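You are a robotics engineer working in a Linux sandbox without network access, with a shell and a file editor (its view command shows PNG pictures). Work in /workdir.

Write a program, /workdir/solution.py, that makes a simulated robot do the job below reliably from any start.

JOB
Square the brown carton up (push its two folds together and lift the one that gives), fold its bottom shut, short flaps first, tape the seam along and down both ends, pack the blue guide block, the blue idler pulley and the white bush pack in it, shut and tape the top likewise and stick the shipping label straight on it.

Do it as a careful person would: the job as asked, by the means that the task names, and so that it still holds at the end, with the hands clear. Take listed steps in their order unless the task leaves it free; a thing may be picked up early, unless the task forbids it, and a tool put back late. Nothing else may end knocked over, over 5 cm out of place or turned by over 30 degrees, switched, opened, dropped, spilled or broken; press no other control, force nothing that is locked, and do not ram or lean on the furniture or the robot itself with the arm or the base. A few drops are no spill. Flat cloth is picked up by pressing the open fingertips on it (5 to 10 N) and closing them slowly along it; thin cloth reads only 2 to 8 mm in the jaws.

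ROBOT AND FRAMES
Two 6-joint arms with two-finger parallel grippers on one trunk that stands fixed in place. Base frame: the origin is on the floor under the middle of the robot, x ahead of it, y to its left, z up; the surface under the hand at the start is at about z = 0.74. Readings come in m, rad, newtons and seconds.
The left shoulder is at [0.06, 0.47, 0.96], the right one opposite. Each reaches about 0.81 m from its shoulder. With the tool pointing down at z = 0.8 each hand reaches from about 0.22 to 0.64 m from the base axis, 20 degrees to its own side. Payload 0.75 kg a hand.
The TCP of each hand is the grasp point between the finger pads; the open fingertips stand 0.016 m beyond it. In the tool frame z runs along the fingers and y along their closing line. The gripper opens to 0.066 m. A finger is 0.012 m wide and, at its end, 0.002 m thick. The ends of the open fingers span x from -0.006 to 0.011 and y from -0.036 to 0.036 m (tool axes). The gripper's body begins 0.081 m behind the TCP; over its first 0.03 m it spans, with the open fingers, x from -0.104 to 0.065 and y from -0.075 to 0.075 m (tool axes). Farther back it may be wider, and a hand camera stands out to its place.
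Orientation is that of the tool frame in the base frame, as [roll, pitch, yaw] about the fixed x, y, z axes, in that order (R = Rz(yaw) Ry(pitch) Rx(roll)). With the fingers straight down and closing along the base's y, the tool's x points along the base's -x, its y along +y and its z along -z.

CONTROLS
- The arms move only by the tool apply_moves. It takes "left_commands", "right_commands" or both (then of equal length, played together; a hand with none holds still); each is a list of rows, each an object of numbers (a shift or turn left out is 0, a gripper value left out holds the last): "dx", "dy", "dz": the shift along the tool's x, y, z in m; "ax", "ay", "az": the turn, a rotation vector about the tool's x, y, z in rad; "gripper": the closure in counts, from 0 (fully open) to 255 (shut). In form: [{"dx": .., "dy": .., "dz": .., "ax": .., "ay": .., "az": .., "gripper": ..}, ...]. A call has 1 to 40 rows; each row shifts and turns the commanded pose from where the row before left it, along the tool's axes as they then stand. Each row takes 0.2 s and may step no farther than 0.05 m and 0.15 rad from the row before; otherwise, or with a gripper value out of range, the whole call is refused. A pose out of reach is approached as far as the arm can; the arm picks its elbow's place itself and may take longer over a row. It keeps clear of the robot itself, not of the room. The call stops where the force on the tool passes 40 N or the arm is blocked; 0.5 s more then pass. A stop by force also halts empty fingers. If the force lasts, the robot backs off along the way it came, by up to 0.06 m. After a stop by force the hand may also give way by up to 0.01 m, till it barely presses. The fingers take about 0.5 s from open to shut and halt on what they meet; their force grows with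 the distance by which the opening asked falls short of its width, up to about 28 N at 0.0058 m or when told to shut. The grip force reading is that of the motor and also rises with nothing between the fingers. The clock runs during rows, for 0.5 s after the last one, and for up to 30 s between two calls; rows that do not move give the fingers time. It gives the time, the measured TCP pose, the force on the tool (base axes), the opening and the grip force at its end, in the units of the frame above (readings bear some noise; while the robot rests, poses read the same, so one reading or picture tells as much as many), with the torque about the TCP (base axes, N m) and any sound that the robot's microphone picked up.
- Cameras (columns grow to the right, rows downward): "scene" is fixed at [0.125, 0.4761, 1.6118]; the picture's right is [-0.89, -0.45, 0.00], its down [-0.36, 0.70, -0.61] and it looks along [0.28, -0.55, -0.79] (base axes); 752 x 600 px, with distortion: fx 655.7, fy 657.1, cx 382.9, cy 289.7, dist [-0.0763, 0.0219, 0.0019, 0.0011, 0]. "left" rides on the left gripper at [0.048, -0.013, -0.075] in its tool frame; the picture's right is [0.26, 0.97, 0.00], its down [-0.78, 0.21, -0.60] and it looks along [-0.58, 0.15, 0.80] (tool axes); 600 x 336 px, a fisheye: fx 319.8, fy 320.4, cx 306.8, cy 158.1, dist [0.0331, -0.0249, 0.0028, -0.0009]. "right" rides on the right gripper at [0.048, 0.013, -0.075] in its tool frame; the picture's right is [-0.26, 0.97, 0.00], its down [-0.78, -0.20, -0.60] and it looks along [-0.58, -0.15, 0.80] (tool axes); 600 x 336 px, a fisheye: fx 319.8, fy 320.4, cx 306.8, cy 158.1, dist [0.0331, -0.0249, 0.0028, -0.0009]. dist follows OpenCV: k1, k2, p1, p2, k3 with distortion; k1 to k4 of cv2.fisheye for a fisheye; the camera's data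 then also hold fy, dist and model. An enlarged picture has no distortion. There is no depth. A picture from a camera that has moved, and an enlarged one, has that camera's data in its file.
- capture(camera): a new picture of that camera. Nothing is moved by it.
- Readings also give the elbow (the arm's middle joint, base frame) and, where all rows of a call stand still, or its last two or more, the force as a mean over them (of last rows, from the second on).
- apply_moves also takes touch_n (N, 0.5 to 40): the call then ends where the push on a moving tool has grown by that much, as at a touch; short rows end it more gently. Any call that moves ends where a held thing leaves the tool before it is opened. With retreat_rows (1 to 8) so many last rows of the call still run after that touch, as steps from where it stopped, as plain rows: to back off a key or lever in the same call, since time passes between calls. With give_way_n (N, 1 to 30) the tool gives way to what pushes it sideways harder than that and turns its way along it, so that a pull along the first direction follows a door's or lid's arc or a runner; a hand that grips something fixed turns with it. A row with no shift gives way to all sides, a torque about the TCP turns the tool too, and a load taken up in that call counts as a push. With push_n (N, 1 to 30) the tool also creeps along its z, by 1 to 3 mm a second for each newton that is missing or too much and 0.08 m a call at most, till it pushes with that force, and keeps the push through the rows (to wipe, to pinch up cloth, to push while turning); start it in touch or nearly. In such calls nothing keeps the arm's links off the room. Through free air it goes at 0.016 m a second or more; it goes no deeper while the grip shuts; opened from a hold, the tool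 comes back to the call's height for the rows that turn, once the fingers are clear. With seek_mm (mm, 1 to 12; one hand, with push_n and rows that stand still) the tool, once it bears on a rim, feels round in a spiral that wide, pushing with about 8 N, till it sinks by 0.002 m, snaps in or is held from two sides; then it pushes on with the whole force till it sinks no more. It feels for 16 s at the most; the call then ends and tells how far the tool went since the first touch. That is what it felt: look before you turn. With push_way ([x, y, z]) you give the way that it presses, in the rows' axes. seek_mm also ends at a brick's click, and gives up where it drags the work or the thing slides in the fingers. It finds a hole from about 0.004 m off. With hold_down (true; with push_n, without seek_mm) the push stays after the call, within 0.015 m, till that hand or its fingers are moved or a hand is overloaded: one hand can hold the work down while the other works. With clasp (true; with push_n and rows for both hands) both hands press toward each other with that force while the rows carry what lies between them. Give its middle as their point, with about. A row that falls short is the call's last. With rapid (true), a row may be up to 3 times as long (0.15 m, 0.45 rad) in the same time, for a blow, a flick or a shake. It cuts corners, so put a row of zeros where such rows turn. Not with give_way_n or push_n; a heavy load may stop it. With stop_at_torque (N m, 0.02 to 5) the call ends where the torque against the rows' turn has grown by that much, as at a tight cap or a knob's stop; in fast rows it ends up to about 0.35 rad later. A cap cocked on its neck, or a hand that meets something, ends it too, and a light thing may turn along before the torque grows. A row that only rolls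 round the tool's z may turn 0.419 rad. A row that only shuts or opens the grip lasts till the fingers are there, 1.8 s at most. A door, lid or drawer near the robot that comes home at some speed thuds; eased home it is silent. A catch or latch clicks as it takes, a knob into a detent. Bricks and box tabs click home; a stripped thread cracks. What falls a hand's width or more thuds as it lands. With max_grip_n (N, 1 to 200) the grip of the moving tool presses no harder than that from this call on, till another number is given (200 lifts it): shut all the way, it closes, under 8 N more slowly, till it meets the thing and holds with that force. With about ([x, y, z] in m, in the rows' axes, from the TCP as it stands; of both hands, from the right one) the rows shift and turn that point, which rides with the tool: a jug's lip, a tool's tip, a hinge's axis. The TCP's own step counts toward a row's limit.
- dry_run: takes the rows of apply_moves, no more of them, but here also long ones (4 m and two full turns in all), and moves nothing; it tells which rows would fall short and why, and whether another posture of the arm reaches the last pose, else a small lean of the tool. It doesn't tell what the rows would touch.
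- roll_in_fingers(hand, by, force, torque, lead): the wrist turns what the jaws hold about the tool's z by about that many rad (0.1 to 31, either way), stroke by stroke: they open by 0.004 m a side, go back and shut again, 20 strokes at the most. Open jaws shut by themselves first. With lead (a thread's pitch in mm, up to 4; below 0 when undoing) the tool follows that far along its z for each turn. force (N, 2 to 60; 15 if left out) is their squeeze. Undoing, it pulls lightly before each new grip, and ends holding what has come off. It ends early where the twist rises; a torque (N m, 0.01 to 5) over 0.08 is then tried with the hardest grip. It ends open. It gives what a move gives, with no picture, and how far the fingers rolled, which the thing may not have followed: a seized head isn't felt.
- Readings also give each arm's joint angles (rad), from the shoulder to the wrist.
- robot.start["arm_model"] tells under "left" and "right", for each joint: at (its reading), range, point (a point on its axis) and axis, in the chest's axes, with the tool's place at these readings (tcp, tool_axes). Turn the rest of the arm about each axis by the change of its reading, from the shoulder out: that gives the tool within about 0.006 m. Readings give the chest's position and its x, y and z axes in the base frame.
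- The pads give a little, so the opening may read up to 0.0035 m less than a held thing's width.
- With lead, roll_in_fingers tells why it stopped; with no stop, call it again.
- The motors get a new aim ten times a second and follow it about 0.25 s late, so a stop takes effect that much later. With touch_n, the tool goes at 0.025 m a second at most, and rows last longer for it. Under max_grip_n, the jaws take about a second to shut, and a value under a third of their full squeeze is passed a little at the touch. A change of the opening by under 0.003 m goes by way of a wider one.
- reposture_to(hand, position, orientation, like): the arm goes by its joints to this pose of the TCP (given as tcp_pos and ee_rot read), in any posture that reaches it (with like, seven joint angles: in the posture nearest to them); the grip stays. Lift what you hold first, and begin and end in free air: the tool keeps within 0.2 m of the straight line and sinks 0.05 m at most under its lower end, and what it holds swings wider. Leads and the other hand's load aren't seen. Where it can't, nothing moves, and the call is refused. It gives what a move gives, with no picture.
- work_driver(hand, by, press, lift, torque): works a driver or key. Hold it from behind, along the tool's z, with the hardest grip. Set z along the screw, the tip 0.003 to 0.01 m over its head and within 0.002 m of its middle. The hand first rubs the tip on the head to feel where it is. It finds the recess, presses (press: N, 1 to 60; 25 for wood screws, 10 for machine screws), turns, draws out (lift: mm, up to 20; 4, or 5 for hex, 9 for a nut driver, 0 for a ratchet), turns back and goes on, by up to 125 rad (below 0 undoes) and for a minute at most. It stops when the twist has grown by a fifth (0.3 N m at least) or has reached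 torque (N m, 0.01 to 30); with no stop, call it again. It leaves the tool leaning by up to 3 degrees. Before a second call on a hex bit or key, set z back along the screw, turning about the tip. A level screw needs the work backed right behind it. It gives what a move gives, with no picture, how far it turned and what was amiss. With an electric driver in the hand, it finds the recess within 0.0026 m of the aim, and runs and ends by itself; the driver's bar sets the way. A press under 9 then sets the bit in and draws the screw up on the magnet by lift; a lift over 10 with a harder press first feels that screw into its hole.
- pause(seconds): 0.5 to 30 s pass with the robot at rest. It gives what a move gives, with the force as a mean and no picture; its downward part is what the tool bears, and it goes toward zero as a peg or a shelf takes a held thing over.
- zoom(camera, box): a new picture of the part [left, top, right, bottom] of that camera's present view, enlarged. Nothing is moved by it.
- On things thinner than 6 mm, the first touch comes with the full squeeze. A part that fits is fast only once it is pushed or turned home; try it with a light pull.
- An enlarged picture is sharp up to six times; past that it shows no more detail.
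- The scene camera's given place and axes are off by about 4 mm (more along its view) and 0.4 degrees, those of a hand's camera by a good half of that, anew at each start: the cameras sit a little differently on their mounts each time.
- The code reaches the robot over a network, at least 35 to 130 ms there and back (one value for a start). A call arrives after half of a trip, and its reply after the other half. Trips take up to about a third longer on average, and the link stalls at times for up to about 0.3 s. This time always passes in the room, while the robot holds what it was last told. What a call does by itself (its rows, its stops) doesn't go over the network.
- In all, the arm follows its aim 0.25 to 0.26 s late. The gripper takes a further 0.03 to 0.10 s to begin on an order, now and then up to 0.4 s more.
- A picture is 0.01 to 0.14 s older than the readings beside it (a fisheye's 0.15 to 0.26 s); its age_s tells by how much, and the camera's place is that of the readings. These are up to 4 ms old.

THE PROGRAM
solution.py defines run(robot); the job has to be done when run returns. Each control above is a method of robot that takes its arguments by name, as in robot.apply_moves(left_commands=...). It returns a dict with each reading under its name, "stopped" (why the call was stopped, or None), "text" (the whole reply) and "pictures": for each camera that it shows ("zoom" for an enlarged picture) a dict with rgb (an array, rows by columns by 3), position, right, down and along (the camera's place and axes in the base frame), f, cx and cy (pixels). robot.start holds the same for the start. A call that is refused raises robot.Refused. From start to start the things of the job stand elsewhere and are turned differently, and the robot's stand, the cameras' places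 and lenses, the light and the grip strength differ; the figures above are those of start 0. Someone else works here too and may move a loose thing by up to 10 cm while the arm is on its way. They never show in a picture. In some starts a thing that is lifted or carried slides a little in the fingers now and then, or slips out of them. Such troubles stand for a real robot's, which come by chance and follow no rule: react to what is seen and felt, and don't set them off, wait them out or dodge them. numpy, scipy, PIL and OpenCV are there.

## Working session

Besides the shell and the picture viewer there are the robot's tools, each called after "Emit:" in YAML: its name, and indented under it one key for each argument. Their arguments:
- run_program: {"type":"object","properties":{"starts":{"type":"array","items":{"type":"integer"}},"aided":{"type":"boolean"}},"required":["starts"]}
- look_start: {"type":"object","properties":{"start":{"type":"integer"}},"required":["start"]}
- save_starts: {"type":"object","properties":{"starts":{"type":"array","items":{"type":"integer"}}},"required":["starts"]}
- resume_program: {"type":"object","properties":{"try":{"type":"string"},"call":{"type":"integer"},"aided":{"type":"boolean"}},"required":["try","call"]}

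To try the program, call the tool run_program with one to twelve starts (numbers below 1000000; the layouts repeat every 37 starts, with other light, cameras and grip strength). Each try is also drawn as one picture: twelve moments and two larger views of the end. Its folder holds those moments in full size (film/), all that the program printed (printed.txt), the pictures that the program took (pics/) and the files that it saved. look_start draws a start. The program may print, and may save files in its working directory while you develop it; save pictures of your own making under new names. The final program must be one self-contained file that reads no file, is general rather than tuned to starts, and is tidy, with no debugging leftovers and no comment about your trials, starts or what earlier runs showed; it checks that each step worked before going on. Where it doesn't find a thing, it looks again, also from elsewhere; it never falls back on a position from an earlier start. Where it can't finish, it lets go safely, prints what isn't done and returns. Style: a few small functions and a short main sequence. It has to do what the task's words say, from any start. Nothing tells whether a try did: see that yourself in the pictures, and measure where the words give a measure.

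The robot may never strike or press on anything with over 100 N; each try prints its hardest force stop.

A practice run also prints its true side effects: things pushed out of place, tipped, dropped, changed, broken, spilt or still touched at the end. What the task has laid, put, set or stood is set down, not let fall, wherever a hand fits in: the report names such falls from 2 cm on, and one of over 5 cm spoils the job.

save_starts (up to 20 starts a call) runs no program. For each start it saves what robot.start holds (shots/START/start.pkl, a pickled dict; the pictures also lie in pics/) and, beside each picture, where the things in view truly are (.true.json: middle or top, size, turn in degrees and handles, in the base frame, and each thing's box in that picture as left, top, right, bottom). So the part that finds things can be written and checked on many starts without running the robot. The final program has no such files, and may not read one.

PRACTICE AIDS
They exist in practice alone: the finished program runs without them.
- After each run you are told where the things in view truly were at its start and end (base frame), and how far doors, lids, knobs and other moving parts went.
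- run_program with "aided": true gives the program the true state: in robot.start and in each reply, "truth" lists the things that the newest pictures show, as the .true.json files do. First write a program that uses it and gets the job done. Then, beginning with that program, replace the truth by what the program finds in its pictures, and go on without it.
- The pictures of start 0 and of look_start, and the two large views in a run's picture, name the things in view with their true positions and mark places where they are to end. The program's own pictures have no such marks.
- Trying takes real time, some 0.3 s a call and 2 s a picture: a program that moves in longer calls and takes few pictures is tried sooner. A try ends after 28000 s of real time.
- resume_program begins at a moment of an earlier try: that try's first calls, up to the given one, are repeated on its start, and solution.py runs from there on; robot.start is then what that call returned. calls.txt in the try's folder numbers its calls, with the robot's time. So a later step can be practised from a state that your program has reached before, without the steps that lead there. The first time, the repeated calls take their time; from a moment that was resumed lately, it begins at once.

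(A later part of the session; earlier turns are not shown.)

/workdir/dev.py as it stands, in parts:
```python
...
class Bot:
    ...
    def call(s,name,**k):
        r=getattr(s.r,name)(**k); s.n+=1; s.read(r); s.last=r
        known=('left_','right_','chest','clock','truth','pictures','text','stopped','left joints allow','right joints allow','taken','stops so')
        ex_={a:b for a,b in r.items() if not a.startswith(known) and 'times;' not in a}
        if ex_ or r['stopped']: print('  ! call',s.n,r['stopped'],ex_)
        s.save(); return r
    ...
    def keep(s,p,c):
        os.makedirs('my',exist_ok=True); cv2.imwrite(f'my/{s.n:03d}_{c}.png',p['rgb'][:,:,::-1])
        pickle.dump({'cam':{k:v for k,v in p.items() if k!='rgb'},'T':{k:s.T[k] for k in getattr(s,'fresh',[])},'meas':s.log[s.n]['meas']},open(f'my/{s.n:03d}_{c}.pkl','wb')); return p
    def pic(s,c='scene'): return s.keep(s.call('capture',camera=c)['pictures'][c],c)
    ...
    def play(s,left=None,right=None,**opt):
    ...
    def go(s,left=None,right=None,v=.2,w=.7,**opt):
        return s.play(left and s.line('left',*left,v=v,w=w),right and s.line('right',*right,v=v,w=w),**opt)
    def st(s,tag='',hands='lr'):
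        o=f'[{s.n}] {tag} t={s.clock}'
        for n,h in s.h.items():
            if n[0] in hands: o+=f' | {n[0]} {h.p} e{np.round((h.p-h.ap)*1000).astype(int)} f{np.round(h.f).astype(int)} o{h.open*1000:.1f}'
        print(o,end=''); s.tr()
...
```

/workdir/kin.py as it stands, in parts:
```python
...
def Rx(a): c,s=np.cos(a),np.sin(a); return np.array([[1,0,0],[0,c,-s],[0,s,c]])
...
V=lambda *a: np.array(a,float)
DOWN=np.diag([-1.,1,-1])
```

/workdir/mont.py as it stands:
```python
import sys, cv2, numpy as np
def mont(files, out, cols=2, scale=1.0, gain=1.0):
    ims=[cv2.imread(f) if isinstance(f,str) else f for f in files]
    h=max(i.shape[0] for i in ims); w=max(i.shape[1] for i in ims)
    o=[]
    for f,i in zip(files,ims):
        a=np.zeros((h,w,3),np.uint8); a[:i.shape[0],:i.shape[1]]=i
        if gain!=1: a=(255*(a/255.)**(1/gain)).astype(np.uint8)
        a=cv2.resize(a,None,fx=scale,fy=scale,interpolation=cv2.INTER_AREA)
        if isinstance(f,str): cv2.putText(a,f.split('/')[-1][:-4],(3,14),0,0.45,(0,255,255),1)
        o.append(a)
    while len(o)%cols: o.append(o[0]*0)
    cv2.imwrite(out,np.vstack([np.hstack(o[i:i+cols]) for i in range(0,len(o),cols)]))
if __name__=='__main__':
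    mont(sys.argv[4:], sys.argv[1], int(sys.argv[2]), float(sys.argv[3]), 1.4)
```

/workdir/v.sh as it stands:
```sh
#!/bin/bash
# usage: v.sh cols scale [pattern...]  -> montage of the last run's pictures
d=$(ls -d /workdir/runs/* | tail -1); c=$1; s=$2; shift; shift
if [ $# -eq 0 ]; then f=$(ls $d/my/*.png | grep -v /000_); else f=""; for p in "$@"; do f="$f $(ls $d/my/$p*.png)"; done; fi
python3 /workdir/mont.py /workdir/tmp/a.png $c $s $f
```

View /workdir/tmp/a.png

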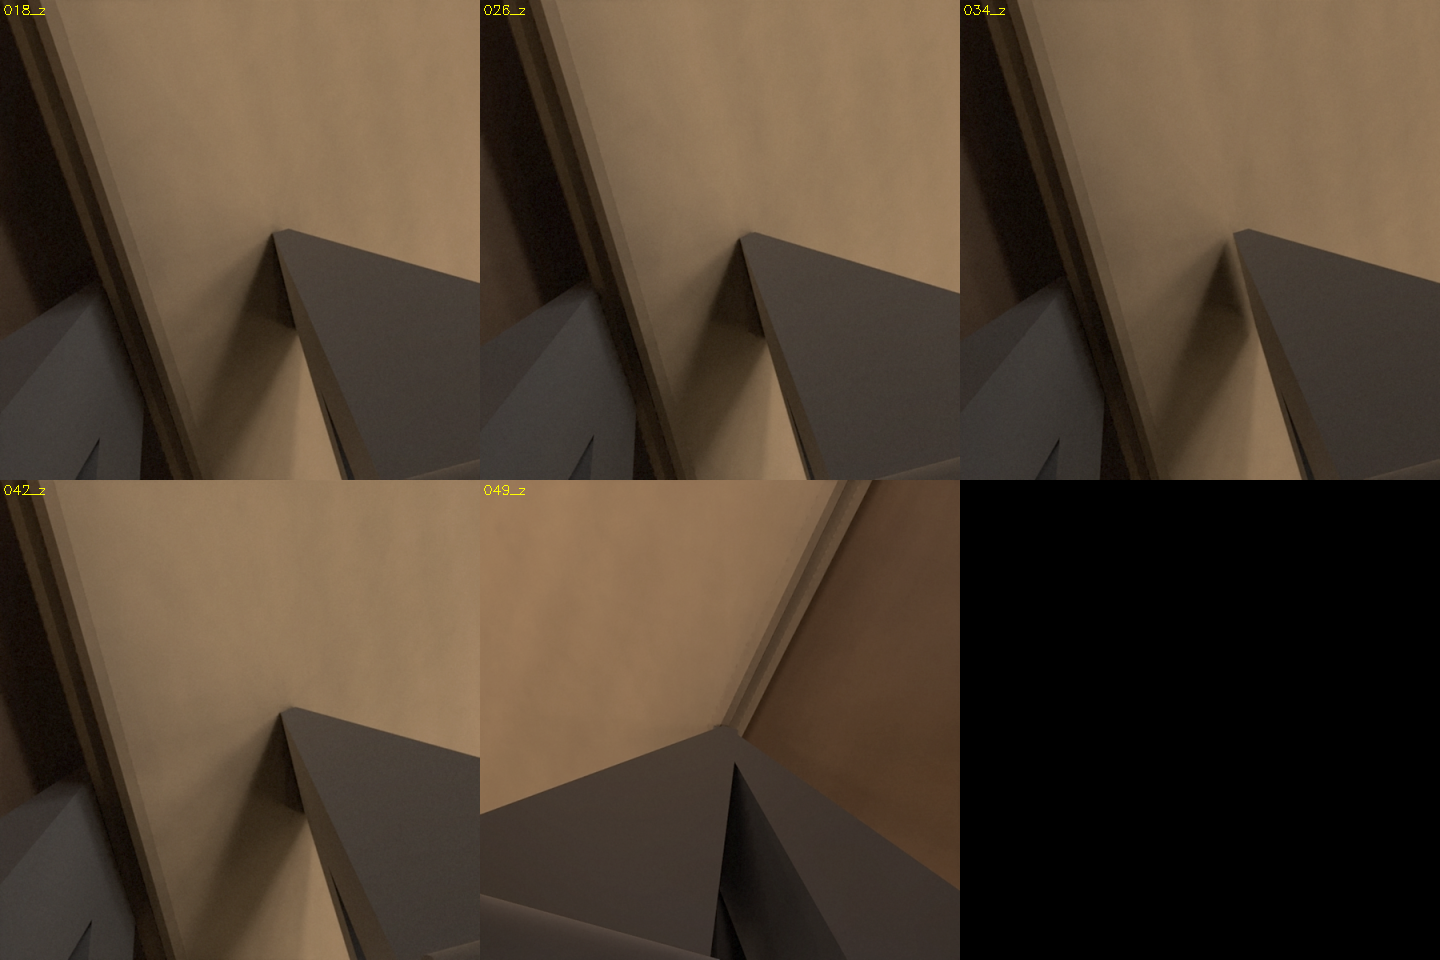

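```bash
cd /workdir; cat >> dev.py <<'EOF'
def settle(b,left=None,right=None,tol=.001,n=4):
    G={k:np.array(v,float) for k,v in (('left',left),('right',right)) if v is not None}
    for i in range(n):
        E={k:G[k]-b.h[k].p for k in G}
        if max(np.abs(e).max() for e in E.values())<tol: break
        b.play(**{k:[(b.h[k].ap+E[k],b.h[k].aR,None)] for k in G})
def hz(b,c,box=(240,50,380,130)): return b.keep(b.call('zoom',camera=c,box=list(box))['pictures']['zoom'],'z')
EOF
cat > solution.py <<'EOF'
import sys; sys.path.insert(0,'/workdir')
from dev import *
def run(robot):
    b=Bot(robot,('014_start14',15))
    x=.42
    RL=Rx(-38*D)@DOWN
    RR=Rx(40*D)@DOWN
    pl=V(x,.062,.742)-RL@V(0,0,.016)
    for z in (.759,.7575,.7605):
        pr=V(x,-.395,z)
        b.go(left=[(pl,)],right=[(pr,RR,0)],v=.05); b.go(right=[(pr+(0,.018,0),)]); settle(b,right=pr+(0,.018,0),tol=.0005); b.st(z)
        b.go(left=[(pl+(0,-.012,-.002),)],right=[(b.Rr.ap+(0,.025,0),)],v=.02); b.st()
        hz(b,'right')
        b.go(right=[(b.Rr.ap+(0,.012,.04),)],v=.02)
        for i in range(3):
            r=b.go(right=[(b.Rr.ap+(-.003,.009,.004),)],left=[(b.L.ap+(-.004,-.005,0),)],v=.02)
            if b.T['left wall']['now']>6 or r['stopped']: break
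        b.st(b.T['left wall']['now']); hz(b,'right')
        if b.T['left wall']['now']>6: break
        b.go(right=[(b.Rr.ap+(0,-.025,-.05),),(pr,)],left=[(pl,)],v=.05)
EOF
```

```text
(no output)
```

Emit:
resume_program:
  try: "014_start14"
  call: 15
  aided: true

```text
start 14: the program ran to its end; ended at 55 s after 23 calls; force stops 0; side effects: carton is still touched; carton right is still touched; carton back is still touched; carton left is still touched; picture: runs/015_start14/film.png
truly, at the start (base frame, m): brown carton middle [0.42, -0.065, 0.742], turned -90.0 degrees; blue guide block middle [0.345, 0.125, 0.754], turned -87.0 degrees; brown carton inside top [0.375, -0.065, 0.828], turned -90.0 degrees; blue idler pulley middle [0.286, 0.278, 0.753], turned -169.0 degrees; white bush pack middle [0.446, 0.267, 0.755], turned -21.0 degrees; shipping label middle [0.535, 0.17, 0.815], turned -90.0 degrees; brown carton left bottom flap middle [0.33, -0.03, 0.749], turned to 0.0 degrees (shut 90.0, open 0.0); brown carton front bottom flap middle [0.326, -0.065, 0.742], turned to 0.0 degrees (shut 90.0, open 0.0); brown carton left wall middle [0.42, -0.03, 0.749], turned to 2.0 degrees (shut 90.0, open 0.0); brown carton back bottom flap middle [0.326, -0.235, 0.752], turned to 0.0 degrees (shut 90.0, open 0.0); label feeder middle [0.561, 0.17, 0.777], turned -90.0 degrees; brown carton back wall middle [0.42, -0.235, 0.752], turned to 178.0 degrees (shut 90.0, open 0.0); brown carton left top flap middle [0.51, -0.03, 0.749], turned to 0.0 degrees (shut 90.0, open 0.0); brown carton front top flap middle [0.514, -0.065, 0.742], turned to 0.0 degrees (shut 90.0, open 0.0); brown carton back top flap middle [0.514, -0.235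, 0.752], turned to 0.0 degrees (shut 90.0, open 0.0)
truly, at the end (base frame, m): brown carton middle [0.424, -0.056, 0.743], turned -92.0 degrees; blue guide block middle [0.345, 0.125, 0.754], turned -87.0 degrees; brown carton inside top [0.379, -0.053, 0.83], turned -92.0 degrees; blue idler pulley middle [0.286, 0.278, 0.753], turned -169.0 degrees; white bush pack middle [0.446, 0.267, 0.755], turned -21.0 degrees; shipping label middle [0.535, 0.17, 0.815], turned -90.0 degrees; brown carton left wall middle [0.425, -0.018, 0.765], turned to 12.5 degrees (shut 90.0, open 0.0); brown carton right wall middle [0.417, -0.259, 0.764], turned to 12.5 degrees (shut 90.0, open 0.0); brown carton left top flap middle [0.515, -0.021, 0.765], turned to 0.0 degrees (shut 90.0, open 0.0); brown carton back wall middle [0.418, -0.221, 0.786], turned to 167.5 degrees (shut 90.0, open 0.0); brown carton left bottom flap middle [0.335, -0.015, 0.765], turned to 0.0 degrees (shut 90.0, open 0.0); brown carton right bottom flap middle [0.327, -0.256, 0.764], turned to -0.0 degrees (shut 90.0, open 0.0); brown carton back top flap middle [0.512, -0.224, 0.786], turned to 0.0 degrees (shut 90.0, open 0.0); brown carton front top flap middle [0.518, -0.059, 0.743], turned to 0.0 degrees (shut 90.0, open 0.0); label feeder middle [0.561, 0.17, 0.777], turned -90.0 degrees; brown carton front bottom flap middle [0.33, -0.053, 0.743], turned to 0.0 degrees (shut 90.0, open 0.0)
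truly, parts that move: brown carton left bottom flap turns from 90 (shut) to 0 (open) degrees: 0 at the start, 0 to 0 on the way, 0 at the end; brown carton front bottom flap turns from 90 (shut) to 0 (open) degrees: 0 at the start, 0 to 0 on the way, 0 at the end; brown carton left wall turns from 90 (shut) to 0 (open) degrees: 2 at the start, 2 to 12.5 on the way, 12.5 at the end; brown carton back bottom flap turns from 90 (shut) to 0 (open) degrees: 0 at the start, 0 to 0 on the way, 0 at the end; brown carton back wall turns from 90 (shut) to 0 (open) degrees: 178 at the start, 167.5 to 178 on the way, 167.5 at the end; brown carton left top flap turns from 90 (shut) to 0 (open) degrees: 0 at the start, 0 to 0 on the way, 0 at the end; brown carton front top flap turns from 90 (shut) to 0 (open) degrees: 0 at the start, 0 to 0 on the way, 0 at the end; brown carton back top flap turns from 90 (shut) to 0 (open) degrees: 0 at the start, 0 to 0 on the way, 0 at the end
[21] 0.759 t=33.2 | l [0.421 0.074 0.754] e[1 2 0] f[-2  2  2] o0.0 | r [ 0.419 -0.377  0.757] e[2 7 2] f[2 1 1] o0.0 || C[0.42, -0.065, 0.742] y-90 t0 lw=2 rw=2
[22]  t=35.2 | l [0.426 0.068 0.753] e[6 8 0] f[-2  5  2] o0.0 | r [ 0.42  -0.364  0.756] e[ 3 -5  1] f[ 2 -5  0] o0.0 || C[0.422, -0.059, 0.742] y-91 t0 lw=2 rw=2
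[27] 2.0 t=41.8 | l [0.429 0.07  0.752] e[22 25 -1] f[-7 20 14] o0.0 | r [ 0.42  -0.357  0.802] e[ 12 -38  -5] f[  2 -21   0] o0.0 || C[0.425, -0.057, 0.755] y-91 t7 lw=2 rw=2
[33] 0.7575 t=48.2 | l [0.427 0.074 0.752] e[ 7  2 -2] f[2 0 0] o0.0 | r [ 0.42  -0.377  0.757] e[0 8 4] f[-3  1  1] o0.0 || C[0.421, -0.053, 0.742] y-92 t0 lw=2 rb=0 rw=2
[34]  t=50.2 | l [0.425 0.067 0.753] e[5 7 0] f[-3  4  2] o0.0 | r [ 0.424 -0.365  0.757] e[ 3 -5  3] f[ 0 -5  1] o0.0 || C[0.42, -0.059, 0.742] y-91 t0 lw=2 rw=2
[37] 10.8 t=54.4 | l [0.429 0.071 0.752] e[14 16  0] f[-3 10  6] o0.0 | r [ 0.423 -0.356  0.796] e[  6 -18  -2] f[  3 -10  -2] o0.0 || C[0.424, -0.056, 0.745] y-92 t1 lw=10 rw=10
```

```bash
cd /workdir; ./v.sh 3 .6 '*_z'
```

```text
(no output)
```

View /workdir/tmp/a.png

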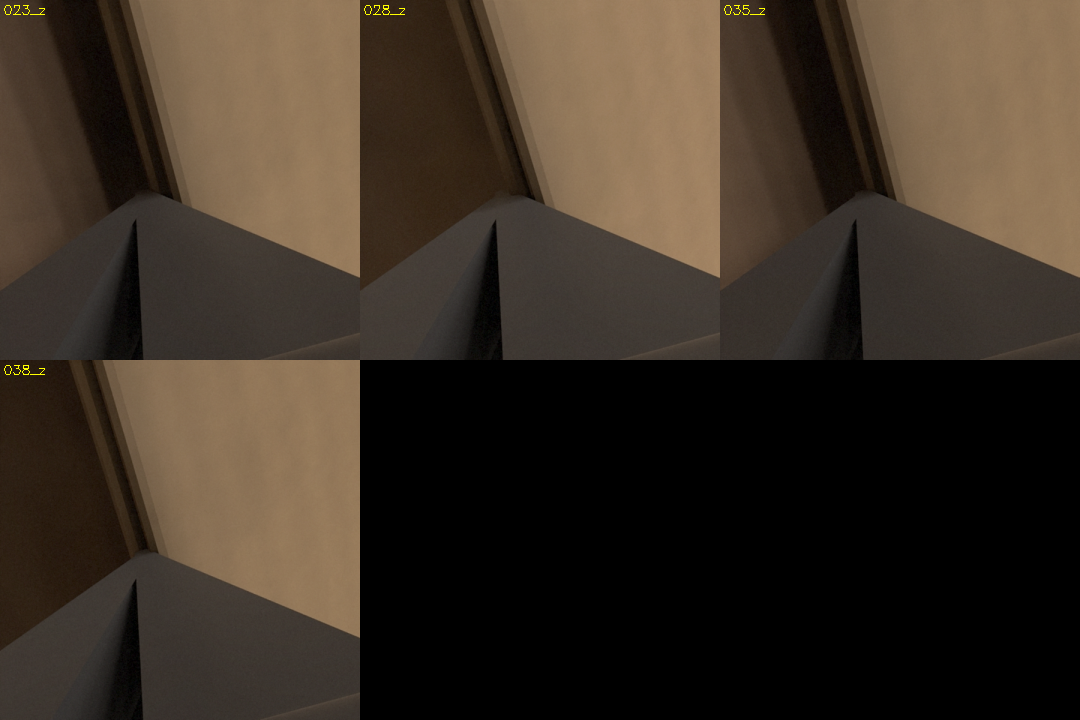

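```bash
cd /workdir
cat > solution.py <<'EOF'
import sys; sys.path.insert(0,'/workdir')
from dev import *
def run(robot):
    b=Bot(robot,('015_start14',38))
    x=.42; B=V(x,-.176,.743)
    RR=Rx(40*D)@DOWN; tip=V(0,0,.016)
    C=lambda t: B+.17*V(0,-np.cos(t*D),np.sin(t*D))
    print(b.Rr.p+RR@tip, C(12.5))
    b.go(left=[(b.L.p+(0,-.003,0),)],right=[(C(20)-RR@tip+(0,.004,.004),)],v=.03); b.st()
    for t in (30,45,60,75,88):
        b.go(right=[(C(t)-RR@tip+(0,.002,.004),)],v=.04); b.st(t); hz(b,'right')
    b.pic()
    b.go(right=[(b.Rr.ap+(0,-.05,.04),)],left=[(b.L.ap+(0,.02,.1),)],v=.04); b.st()
    b.call('pause',seconds=5); b.st(); b.pic()
EOF
```

```text
(no output)
```

Emit:
resume_program:
  try: "015_start14"
  call: 38
  aided: true

```text
start 14: the program ran to its end; ended at 74 s after 15 calls; force stops 0; side effects: carton right is still touched; carton back is still touched; carton left is still touched; picture: runs/016_start14/film.png
truly, at the start (base frame, m): brown carton middle [0.42, -0.065, 0.742], turned -90.0 degrees; blue guide block middle [0.345, 0.125, 0.754], turned -87.0 degrees; brown carton inside top [0.375, -0.065, 0.828], turned -90.0 degrees; blue idler pulley middle [0.286, 0.278, 0.753], turned -169.0 degrees; white bush pack middle [0.446, 0.267, 0.755], turned -21.0 degrees; shipping label middle [0.535, 0.17, 0.815], turned -90.0 degrees; brown carton left bottom flap middle [0.33, -0.03, 0.749], turned to 0.0 degrees (shut 90.0, open 0.0); brown carton front bottom flap middle [0.326, -0.065, 0.742], turned to 0.0 degrees (shut 90.0, open 0.0); brown carton left wall middle [0.42, -0.03, 0.749], turned to 2.0 degrees (shut 90.0, open 0.0); brown carton back bottom flap middle [0.326, -0.235, 0.752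], turned to 0.0 degrees (shut 90.0, open 0.0); label feeder middle [0.561, 0.17, 0.777], turned -90.0 degrees; brown carton back wall middle [0.42, -0.235, 0.752], turned to 178.0 degrees (shut 90.0, open 0.0); brown carton left top flap middle [0.51, -0.03, 0.749], turned to 0.0 degrees (shut 90.0, open 0.0); brown carton front top flap middle [0.514, -0.065, 0.742], turned to 0.0 degrees (shut 90.0, open 0.0); brown carton back top flap middle [0.514, -0.235, 0.752], turned to 0.0 degrees (shut 90.0, open 0.0)
truly, at the end (base frame, m): brown carton middle [0.437, -0.037, 0.812], turned -87.0 degrees; blue guide block middle [0.345, 0.125, 0.754], turned -87.0 degrees; blue idler pulley middle [0.286, 0.278, 0.753], turned -169.0 degrees; white bush pack middle [0.446, 0.267, 0.755], turned -21.0 degrees; shipping label middle [0.535, 0.17, 0.815], turned -90.0 degrees; brown carton left wall middle [0.4, 0.046, 0.904], turned to 74.2 degrees (shut 90.0, open 0.0); brown carton right wall middle [0.414, -0.194, 0.865], turned to 74.2 degrees (shut 90.0, open 0.0); brown carton left top flap middle [0.483, 0.045, 0.939], turned to 0.0 degrees (shut 90.0, open 0.0); brown carton left bottom flap middle [0.317, 0.047, 0.87], turned to 0.0 degrees (shut 90.0, open 0.0); brown carton back wall middle [0.377, -0.111, 0.957], turned to 105.8 degrees (shut 90.0, open 0.0); brown carton back top flap middle [0.464, -0.112, 0.993], turned to 0.0 degrees (shut 90.0, open 0.0); brown carton front top flap middle [0.524, -0.038, 0.848], turned to 0.0 degrees (shut 90.0, open 0.0); label feeder middle [0.561, 0.17, 0.777], turned -90.0 degrees; brown carton right bottom flap middle [0.331, -0.193, 0.83], turned to -0.1 degrees (shut 90.0, open 0.0); brown carton front bottom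 flap middle [0.351, -0.036, 0.776], turned to 0.1 degrees (shut 90.0, open 0.0); brown carton back bottom flap middle [0.29, -0.11, 0.921], turned to 0.1 degrees (shut 90.0, open 0.0)
truly, parts that move: brown carton left bottom flap turns from 90 (shut) to 0 (open) degrees: 0 at the start, 0 to 0 on the way, 0 at the end; brown carton front bottom flap turns from 90 (shut) to 0 (open) degrees: 0 at the start, 0 to 0.1 on the way, 0.1 at the end; brown carton left wall turns from 90 (shut) to 0 (open) degrees: 2 at the start, 2 to 86.2 on the way, 74.2 at the end; brown carton back bottom flap turns from 90 (shut) to 0 (open) degrees: 0 at the start, 0 to 0.1 on the way, 0.1 at the end; brown carton back wall turns from 90 (shut) to 0 (open) degrees: 178 at the start, 93.8 to 178 on the way, 105.8 at the end; brown carton left top flap turns from 90 (shut) to 0 (open) degrees: 0 at the start, 0 to 0 on the way, 0 at the end; brown carton front top flap turns from 90 (shut) to 0 (open) degrees: 0 at the start, 0 to 0 on the way, 0 at the end; brown carton back top flap turns from 90 (shut) to 0 (open) degrees: 0 at the start, 0 to 0 on the way, 0 at the end
[ 0.423 -0.345  0.784] [ 0.42  -0.342  0.78 ]
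[39]  t=55.9 | l [0.435 0.077 0.752] e[ 5 10  0] f[-4  6  2] o0.0 | r [ 0.419 -0.348  0.812] e[-1 -6 -5] f[ 0 -4 -3] o0.0 || C[0.426, -0.049, 0.751] y-93 t4 lw=8 rw=8
[40] 30 t=57.3 | l [0.436 0.078 0.752] e[ 7 10  0] f[-3  6  2] o0.0 | r [ 0.421 -0.342  0.838] e[  1 -11  -6] f[ 0 -6 -1] o0.0 || C[0.428, -0.048, 0.759] y-93 t8 lw=8 rw=8
[42] 45 t=59.3 | l [0.439 0.081 0.752] e[ 9 13  0] f[-2  6  2] o0.0 | r [ 0.418 -0.311  0.873] e[-2 -7 -6] f[ 0 -4 -2] o0.0 || C[0.428, -0.047, 0.747] y-94 t3 lw=36 rw=36
[44] 60 t=61.2 | l [0.437 0.079 0.752] e[ 7 11 -1] f[-2  4  0] o0.0 | r [ 0.419 -0.274  0.9  ] e[-1 -5 -6] f[-1 -2 -1] o0.0 || C[0.425, -0.05, 0.742] y-95 t0 bb=0 lw=57 rw=57
[46] 75 t=63.2 | l [0.437 0.078 0.751] e[ 7 10 -1] f[-2  4  0] o0.0 | r [ 0.419 -0.234  0.919] e[-1 -6 -4] f[ 0 -2  0] o0.0 || C[0.424, -0.05, 0.742] y-95 t0 bb=0 lw=72 rw=72
[48] 88 t=65.0 | l [0.435 0.076 0.752] e[ 6  8 -1] f[-2  3  0] o0.0 | r [ 0.418 -0.194  0.933] e[-2 -4  3] f[-3 -3  2] o0.0 || C[0.422, -0.053, 0.745] y-95 t1 lw=86 rw=86
[51]  t=68.5 | l [0.433 0.091 0.839] e[  3   3 -13] f[ 4 -2 -4] o0.0 | r [ 0.42  -0.241  0.964] e[ 0 -1 -5] f[ 2  0 -2] o0.0 || C[0.438, -0.038, 0.811] y-87 t24 bb=0 fb=0 lw=74 rw=74
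[52]  t=74.1 | l [0.433 0.091 0.84 ] e[  3   3 -12] f[ 3 -1 -3] o0.0 | r [ 0.42  -0.241  0.966] e[ 0 -1 -4] f[ 2  0 -1] o0.0 || C[0.437, -0.037, 0.812] y-87 t24 bb=0 fb=0 lw=74 rb=0 rw=74
```

```bash
cd /workdir; ./v.sh 4 .5
```

```text
(no output)
```

View /workdir/tmp/a.png

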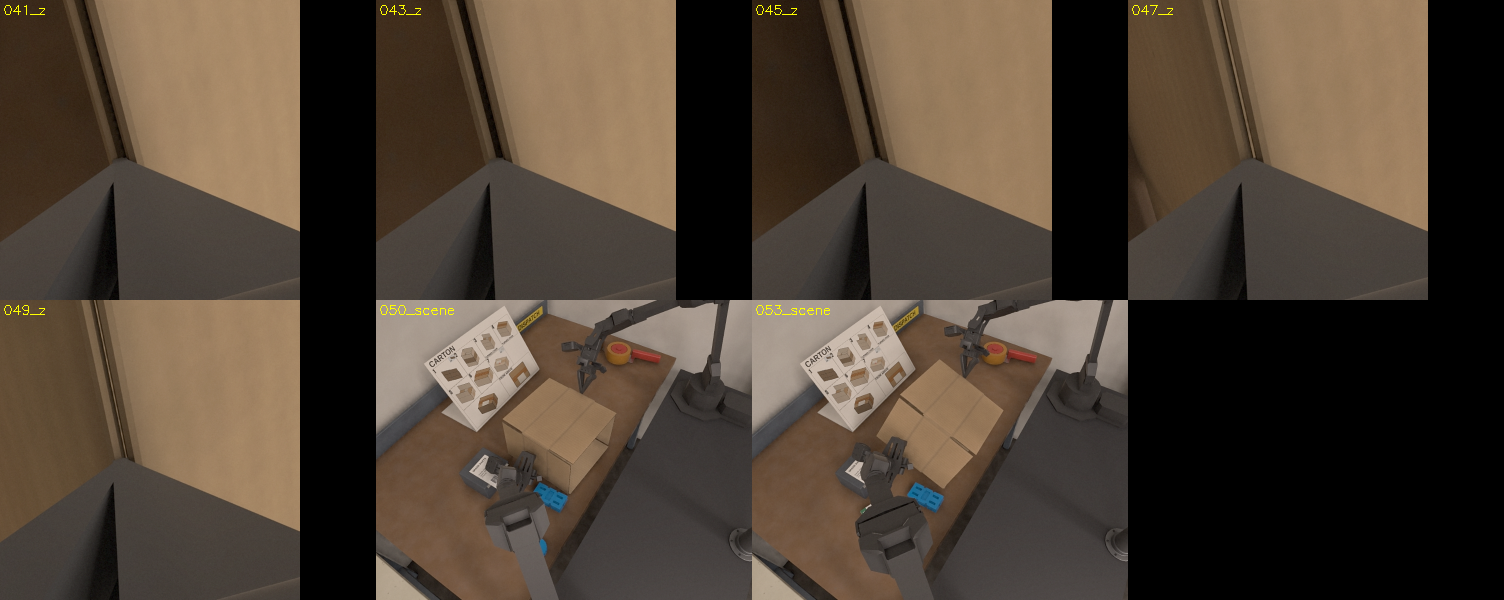

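```bash
cd /workdir; cat > solution.py <<'EOF'
import sys; sys.path.insert(0,'/workdir')
from dev import *
def run(robot):
    b=Bot(robot,('016_start14',50))
    x=.42; B=V(x,-.174,.743)
    RR=Rx(40*D)@DOWN; tip=V(0,0,.016)
    C=lambda t: B+.17*V(0,-np.cos(t*D),np.sin(t*D))
    def arc(*ts):
        for t in ts:
            b.go(right=[(C(t)-RR@tip+(0,-.002,.0),)],v=.04); b.st(t,'r')
    arc(75,65,55,45)
    b.call('pause',seconds=10); b.st('','r')
    b.call('pause',seconds=20); b.st('','r'); b.pic()
EOF
```

```text
(no output)
```

Emit:
resume_program:
  try: "016_start14"
  call: 50
  aided: true

```text
start 14: the program ran to its end; ended at 103 s after 7 calls; force stops 0; side effects: carton is still touched; carton left is still touched; picture: runs/017_start14/film.png
truly, at the start (base frame, m): brown carton middle [0.42, -0.065, 0.742], turned -90.0 degrees; blue guide block middle [0.345, 0.125, 0.754], turned -87.0 degrees; brown carton inside top [0.375, -0.065, 0.828], turned -90.0 degrees; blue idler pulley middle [0.286, 0.278, 0.753], turned -169.0 degrees; white bush pack middle [0.446, 0.267, 0.755], turned -21.0 degrees; shipping label middle [0.535, 0.17, 0.815], turned -90.0 degrees; brown carton left bottom flap middle [0.33, -0.03, 0.749], turned to 0.0 degrees (shut 90.0, open 0.0); brown carton front bottom flap middle [0.326, -0.065, 0.742], turned to 0.0 degrees (shut 90.0, open 0.0); brown carton left wall middle [0.42, -0.03, 0.749], turned to 2.0 degrees (shut 90.0, open 0.0); brown carton back bottom flap middle [0.326, -0.235, 0.752], turned to 0.0 degrees (shut 90.0, open 0.0); label feeder middle [0.561, 0.17, 0.777], turned -90.0 degrees; brown carton back wall middle [0.42, -0.235, 0.752], turned to 178.0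 degrees (shut 90.0, open 0.0); brown carton left top flap middle [0.51, -0.03, 0.749], turned to 0.0 degrees (shut 90.0, open 0.0); brown carton front top flap middle [0.514, -0.065, 0.742], turned to 0.0 degrees (shut 90.0, open 0.0); brown carton back top flap middle [0.514, -0.235, 0.752], turned to 0.0 degrees (shut 90.0, open 0.0)
truly, at the end (base frame, m): brown carton middle [0.424, -0.056, 0.742], turned -94.0 degrees; blue guide block middle [0.345, 0.125, 0.754], turned -87.0 degrees; brown carton inside top [0.379, -0.053, 0.828], turned -94.0 degrees; blue idler pulley middle [0.286, 0.278, 0.753], turned -169.0 degrees; white bush pack middle [0.446, 0.267, 0.755], turned -21.0 degrees; shipping label middle [0.535, 0.17, 0.815], turned -90.0 degrees; brown carton left wall middle [0.426, -0.014, 0.778], turned to 22.7 degrees (shut 90.0, open 0.0); brown carton back wall middle [0.413, -0.212, 0.811], turned to 157.3 degrees (shut 90.0, open 0.0); brown carton right wall middle [0.41, -0.255, 0.775], turned to 22.7 degrees (shut 90.0, open 0.0); brown carton left top flap middle [0.516, -0.02, 0.778], turned to 0.0 degrees (shut 90.0, open 0.0); brown carton left bottom flap middle [0.337, -0.007, 0.778], turned to 0.0 degrees (shut 90.0, open 0.0); brown carton right top flap middle [0.5, -0.261, 0.775], turned to -0.1 degrees (shut 90.0, open 0.0); brown carton back top flap middle [0.506, -0.219, 0.811], turned to 0.0 degrees (shut 90.0, open 0.0); brown carton right bottom flap middle [0.32, -0.248, 0.775], turned to -0.1 degrees (shut 90.0, open 0.0); brown carton back bottom flap middle [0.319, -0.206, 0.811], turned to 0.1 degrees (shut 90.0, open 0.0); brown carton front top flap middle [0.517, -0.062, 0.742], turned to 0.7 degrees (shut 90.0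, open 0.0)
truly, parts that move: brown carton left bottom flap turns from 90 (shut) to 0 (open) degrees: 0 at the start, 0 to 0 on the way, 0 at the end; brown carton front bottom flap turns from 90 (shut) to 0 (open) degrees: 0 at the start, 0 to 0 on the way, 0 at the end; brown carton left wall turns from 90 (shut) to 0 (open) degrees: 2 at the start, 2 to 86.2 on the way, 22.7 at the end; brown carton back bottom flap turns from 90 (shut) to 0 (open) degrees: 0 at the start, 0 to 0.1 on the way, 0.1 at the end; brown carton back wall turns from 90 (shut) to 0 (open) degrees: 178 at the start, 93.8 to 178 on the way, 157.3 at the end; brown carton left top flap turns from 90 (shut) to 0 (open) degrees: 0 at the start, 0 to 0 on the way, 0 at the end; brown carton front top flap turns from 90 (shut) to 0 (open) degrees: 0 at the start, 0 to 0.7 on the way, 0.7 at the end; brown carton back top flap turns from 90 (shut) to 0 (open) degrees: 0 at the start, 0 to 0 on the way, 0 at the end
[51] 75 t=67.1 | r [ 0.422 -0.23   0.922] e[2 0 3] f[2 0 3] o0.0 || C[0.423, -0.054, 0.742] y-94 t1 bb=0 lw=75 rw=75
[52] 65 t=68.5 | r [ 0.421 -0.259  0.911] e[ 1 -1  2] f[ 1 -2  4] o0.0 || C[0.423, -0.054, 0.742] y-94 t0 bb=0 lw=64 rw=64
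[53] 55 t=69.9 | r [ 0.422 -0.282  0.901] e[2 2 7] f[1 0 1] o0.0 || C[0.423, -0.054, 0.742] y-94 t0 bb=0 lw=42 rw=42
[54] 45 t=71.3 | r [ 0.42  -0.303  0.881] e[1 4 6] f[0 1 2] o0.0 || C[0.423, -0.055, 0.742] y-94 t0 bb=0 lw=22 rb=0 rw=22
[55]  t=81.9 | r [ 0.42  -0.303  0.88 ] e[0 3 4] f[0 0 1] o0.0 || C[0.424, -0.055, 0.742] y-94 t0 bb=0 lw=22 rb=0 rw=22
[56]  t=102.5 | r [ 0.419 -0.303  0.878] e[-1  3  3] f[0 0 0] o0.0 || C[0.424, -0.056, 0.742] y-94 t0 bb=0 lw=22 rb=0 rw=22
```

```bash
cd /workdir; cat > solution.py <<'EOF'
import sys; sys.path.insert(0,'/workdir')
from dev import *
def run(robot):
    b=Bot(robot,('016_start14',50))
    b.go(left=[(b.L.ap+(-.02,-.1,.003),)],right=[(b.Rr.ap+(0,-.1,0),)],v=.05); b.st()
    x=.42; B=V(x,b.T['right wall']['pivot'][1],.743); print(B)
    RR=Rx(40*D)@DOWN; tip=V(0,0,.016)
    C=lambda t,r: B+r*V(0,-np.cos(t*D),np.sin(t*D))
    def arc(*ts,r=.158):
        for t in ts:
            RR=Rx((30-(t-90)*.8)*D)@DOWN
            b.go(right=[(C(t,r)-RR@tip,RR)],v=.04); b.st(t,'r')
    arc(90)
    b.go(left=[(b.L.ap+(0,.04,.02),),((.3,.55,1),DOWN,None,.2)],v=.05); b.st()
    arc(100,110,120,130,140); b.pic()
    b.call('pause',seconds=3)
    arc(130,120,110,100,90)
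    b.go(right=[(b.Rr.ap+(0,0,.06),)],v=.04); b.st('','r')
    b.call('pause',seconds=5); b.st('','r'); b.pic()
EOF
```

```text
(no output)
```

Emit:
resume_program:
  try: "016_start14"
  call: 50
  aided: true

```text
start 14: the program ran to its end; ended at 100 s after 18 calls; force stops 0; side effects: none; picture: runs/018_start14/film.png
truly, at the start (base frame, m): brown carton middle [0.42, -0.065, 0.742], turned -90.0 degrees; blue guide block middle [0.345, 0.125, 0.754], turned -87.0 degrees; brown carton inside top [0.375, -0.065, 0.828], turned -90.0 degrees; blue idler pulley middle [0.286, 0.278, 0.753], turned -169.0 degrees; white bush pack middle [0.446, 0.267, 0.755], turned -21.0 degrees; shipping label middle [0.535, 0.17, 0.815], turned -90.0 degrees; brown carton left bottom flap middle [0.33, -0.03, 0.749], turned to 0.0 degrees (shut 90.0, open 0.0); brown carton front bottom flap middle [0.326, -0.065, 0.742], turned to 0.0 degrees (shut 90.0, open 0.0); brown carton left wall middle [0.42, -0.03, 0.749], turned to 2.0 degrees (shut 90.0, open 0.0); brown carton back bottom flap middle [0.326, -0.235, 0.752], turned to 0.0 degrees (shut 90.0, open 0.0); label feeder middle [0.561, 0.17, 0.777], turned -90.0 degrees; brown carton back wall middle [0.42, -0.235, 0.752], turned to 178.0 degrees (shut 90.0, open 0.0); brown carton left top flap middle [0.51, -0.03, 0.749], turned to 0.0 degrees (shut 90.0, open 0.0); brown carton front top flap middle [0.514, -0.065, 0.742], turned to 0.0 degrees (shut 90.0, open 0.0); brown carton back top flap middle [0.514, -0.235, 0.752], turned to 0.0 degrees (shut 90.0, open 0.0)
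truly, at the end (base frame, m): brown carton middle [0.406, -0.19, 0.742], turned -91.0 degrees; blue guide block middle [0.345, 0.125, 0.754], turned -87.0 degrees; blue idler pulley middle [0.286, 0.278, 0.753], turned -169.0 degrees; white bush pack middle [0.446, 0.267, 0.755], turned -21.0 degrees; shipping label middle [0.535, 0.17, 0.815], turned -90.0 degrees; brown carton back wall middle [0.406, -0.185, 0.915], turned to 88.3 degrees (shut 90.0, open 0.0); brown carton back top flap middle [0.5, -0.186, 0.915], turned to 0.0 degrees (shut 90.0, open 0.0); brown carton right wall middle [0.405, -0.309, 0.829], turned to 91.7 degrees (shut 90.0, open 0.0); brown carton back bottom flap middle [0.312, -0.183, 0.915], turned to 0.1 degrees (shut 90.0, open 0.0); brown carton right top flap middle [0.494, -0.31, 0.829], turned to -0.0 degrees (shut 90.0, open 0.0); brown carton right bottom flap middle [0.315, -0.308, 0.829], turned to -0.0 degrees (shut 90.0, open 0.0); brown carton left wall middle [0.408, -0.065, 0.829], turned to 91.7 degrees (shut 90.0, open 0.0); brown carton front bottom flap middle [0.312, -0.188, 0.742], turned to 0.1 degrees (shut 90.0, open 0.0); brown carton left top flap middle [0.498, -0.067, 0.829], turned to 0.0 degrees (shut 90.0, open 0.0); brown carton left bottom flap middle [0.318, -0.064, 0.829], turned to 0.0 degrees (shut 90.0, open 0.0); red tape gun middle [0.435, -0.658, 0.769], turned 11.0 degrees
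truly, parts that move: brown carton left bottom flap turns from 90 (shut) to 0 (open) degrees: 0 at the start, 0 to 0 on the way, 0 at the end; brown carton front bottom flap turns from 90 (shut) to 0 (open) degrees: 0 at the start, 0 to 0.1 on the way, 0.1 at the end; brown carton left wall turns from 90 (shut) to 0 (open) degrees: 2 at the start, 2 to 135 on the way, 91.7 at the end; brown carton back bottom flap turns from 90 (shut) to 0 (open) degrees: 0 at the start, 0 to 0.1 on the way, 0.1 at the end; brown carton back wall turns from 90 (shut) to 0 (open) degrees: 178 at the start, 45 to 178 on the way, 88.3 at the end; brown carton left top flap turns from 90 (shut) to 0 (open) degrees: 0 at the start, 0 to 0 on the way, 0 at the end; brown carton front top flap turns from 90 (shut) to 0 (open) degrees: 0 at the start, 0 to 0 on the way, 0 at the end; brown carton back top flap turns from 90 (shut) to 0 (open) degrees: 0 at the start, 0 to 0 on the way, 0 at the end
[51]  t=68.1 | l [ 0.417 -0.024  0.752] e[ 8  8 -4] f[-4  7  1] o0.0 | r [ 0.422 -0.29   0.927] e[ 2  0 -2] f[ 3 -1  0] o0.0 || C[0.414, -0.155, 0.743] y-91 t1 bb=0 lw=89 rw=89
[ 0.42  -0.275  0.743]
[52] 90 t=69.3 | r [ 0.423 -0.285  0.929] e[ 3 -2 14] f[-4 -5 17] o0.0 || C[0.414, -0.155, 0.743] y-91 t1 bb=0 lw=90 rw=90
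[53]  t=73.9 | l [0.299 0.549 0.996] e[-1 -1 -4] f[ 0  0 -2] o0.0 | r [ 0.423 -0.281  0.929] e[ 3  2 14] f[-1 -1 13] o0.0 || C[0.414, -0.155, 0.742] y-91 t0 bb=0 lw=91 rw=91
[54] 100 t=75.3 | r [ 0.423 -0.25   0.928] e[ 3  4 14] f[ 0  0 12] o0.0 || C[0.414, -0.155, 0.742] y-91 t0 bb=0 lw=100 rw=100
[55] 110 t=76.8 | r [ 0.422 -0.219  0.921] e[ 2  6 14] f[0 1 9] o0.0 || C[0.414, -0.155, 0.742] y-91 t0 bb=0 lw=110 rw=110
[56] 120 t=78.3 | r [ 0.418 -0.193  0.902] e[-2  5  7] f[-3 -2  3] o0.0 || C[0.409, -0.17, 0.742] y-90 t0 bb=0 fb=0 lw=124 rw=124
[57] 130 t=79.7 | r [ 0.417 -0.17   0.885] e[-3  3  5] f[-3 -2  2] o0.0 || C[0.41, -0.171, 0.742] y-90 t0 bb=0 fb=0 lw=133 rw=133
[58] 140 t=81.1 | r [ 0.427 -0.155  0.881] e[ 7 -4 20] f[-7 -9 20] o0.0 || C[0.42, -0.161, 0.742] y-89 t0 bb=0 fb=0 lw=135 rw=135
[61] 130 t=86.3 | r [ 0.42  -0.167  0.882] e[0 6 2] f[4 5 4] o0.0 || C[0.412, -0.171, 0.742] y-90 t0 bb=0 fb=0 lw=135 rw=135
[62] 120 t=87.7 | r [ 0.419 -0.193  0.893] e[-1  5 -2] f[3 3 1] o0.0 || C[0.41, -0.182, 0.742] y-90 t0 bb=0 fb=0 lw=129 rw=129
[63] 110 t=89.1 | r [ 0.419 -0.221  0.908] e[-1  4  1] f[4 3 1] o0.0 || C[0.409, -0.187, 0.742] y-90 t0 bb=0 fb=0 lw=121 rw=121
[64] 100 t=90.6 | r [ 0.419 -0.245  0.917] e[-1  8  4] f[3 3 4] o0.0 || C[0.409, -0.188, 0.742] y-90 t0 bb=0 fb=0 lw=113 rw=113
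[65] 90 t=92.0 | r [ 0.422 -0.274  0.924] e[2 9 9] f[4 3 9] o0.0 || C[0.409, -0.188, 0.742] y-90 t0 bb=0 fb=0 lw=104 rw=104
[66]  t=94.2 | r [ 0.418 -0.283  0.969] e[-2  0 -6] f[ 1  0 -2] o0.0 || C[0.406, -0.19, 0.742] y-91 t0 bb=0 fb=0 lw=91 rw=91
[67]  t=99.8 | r [ 0.418 -0.283  0.971] e[-2  0 -4] f[ 0  0 -2] o0.0 || C[0.406, -0.19, 0.742] y-91 t0 bb=0 fb=0 lw=91 rw=91
```

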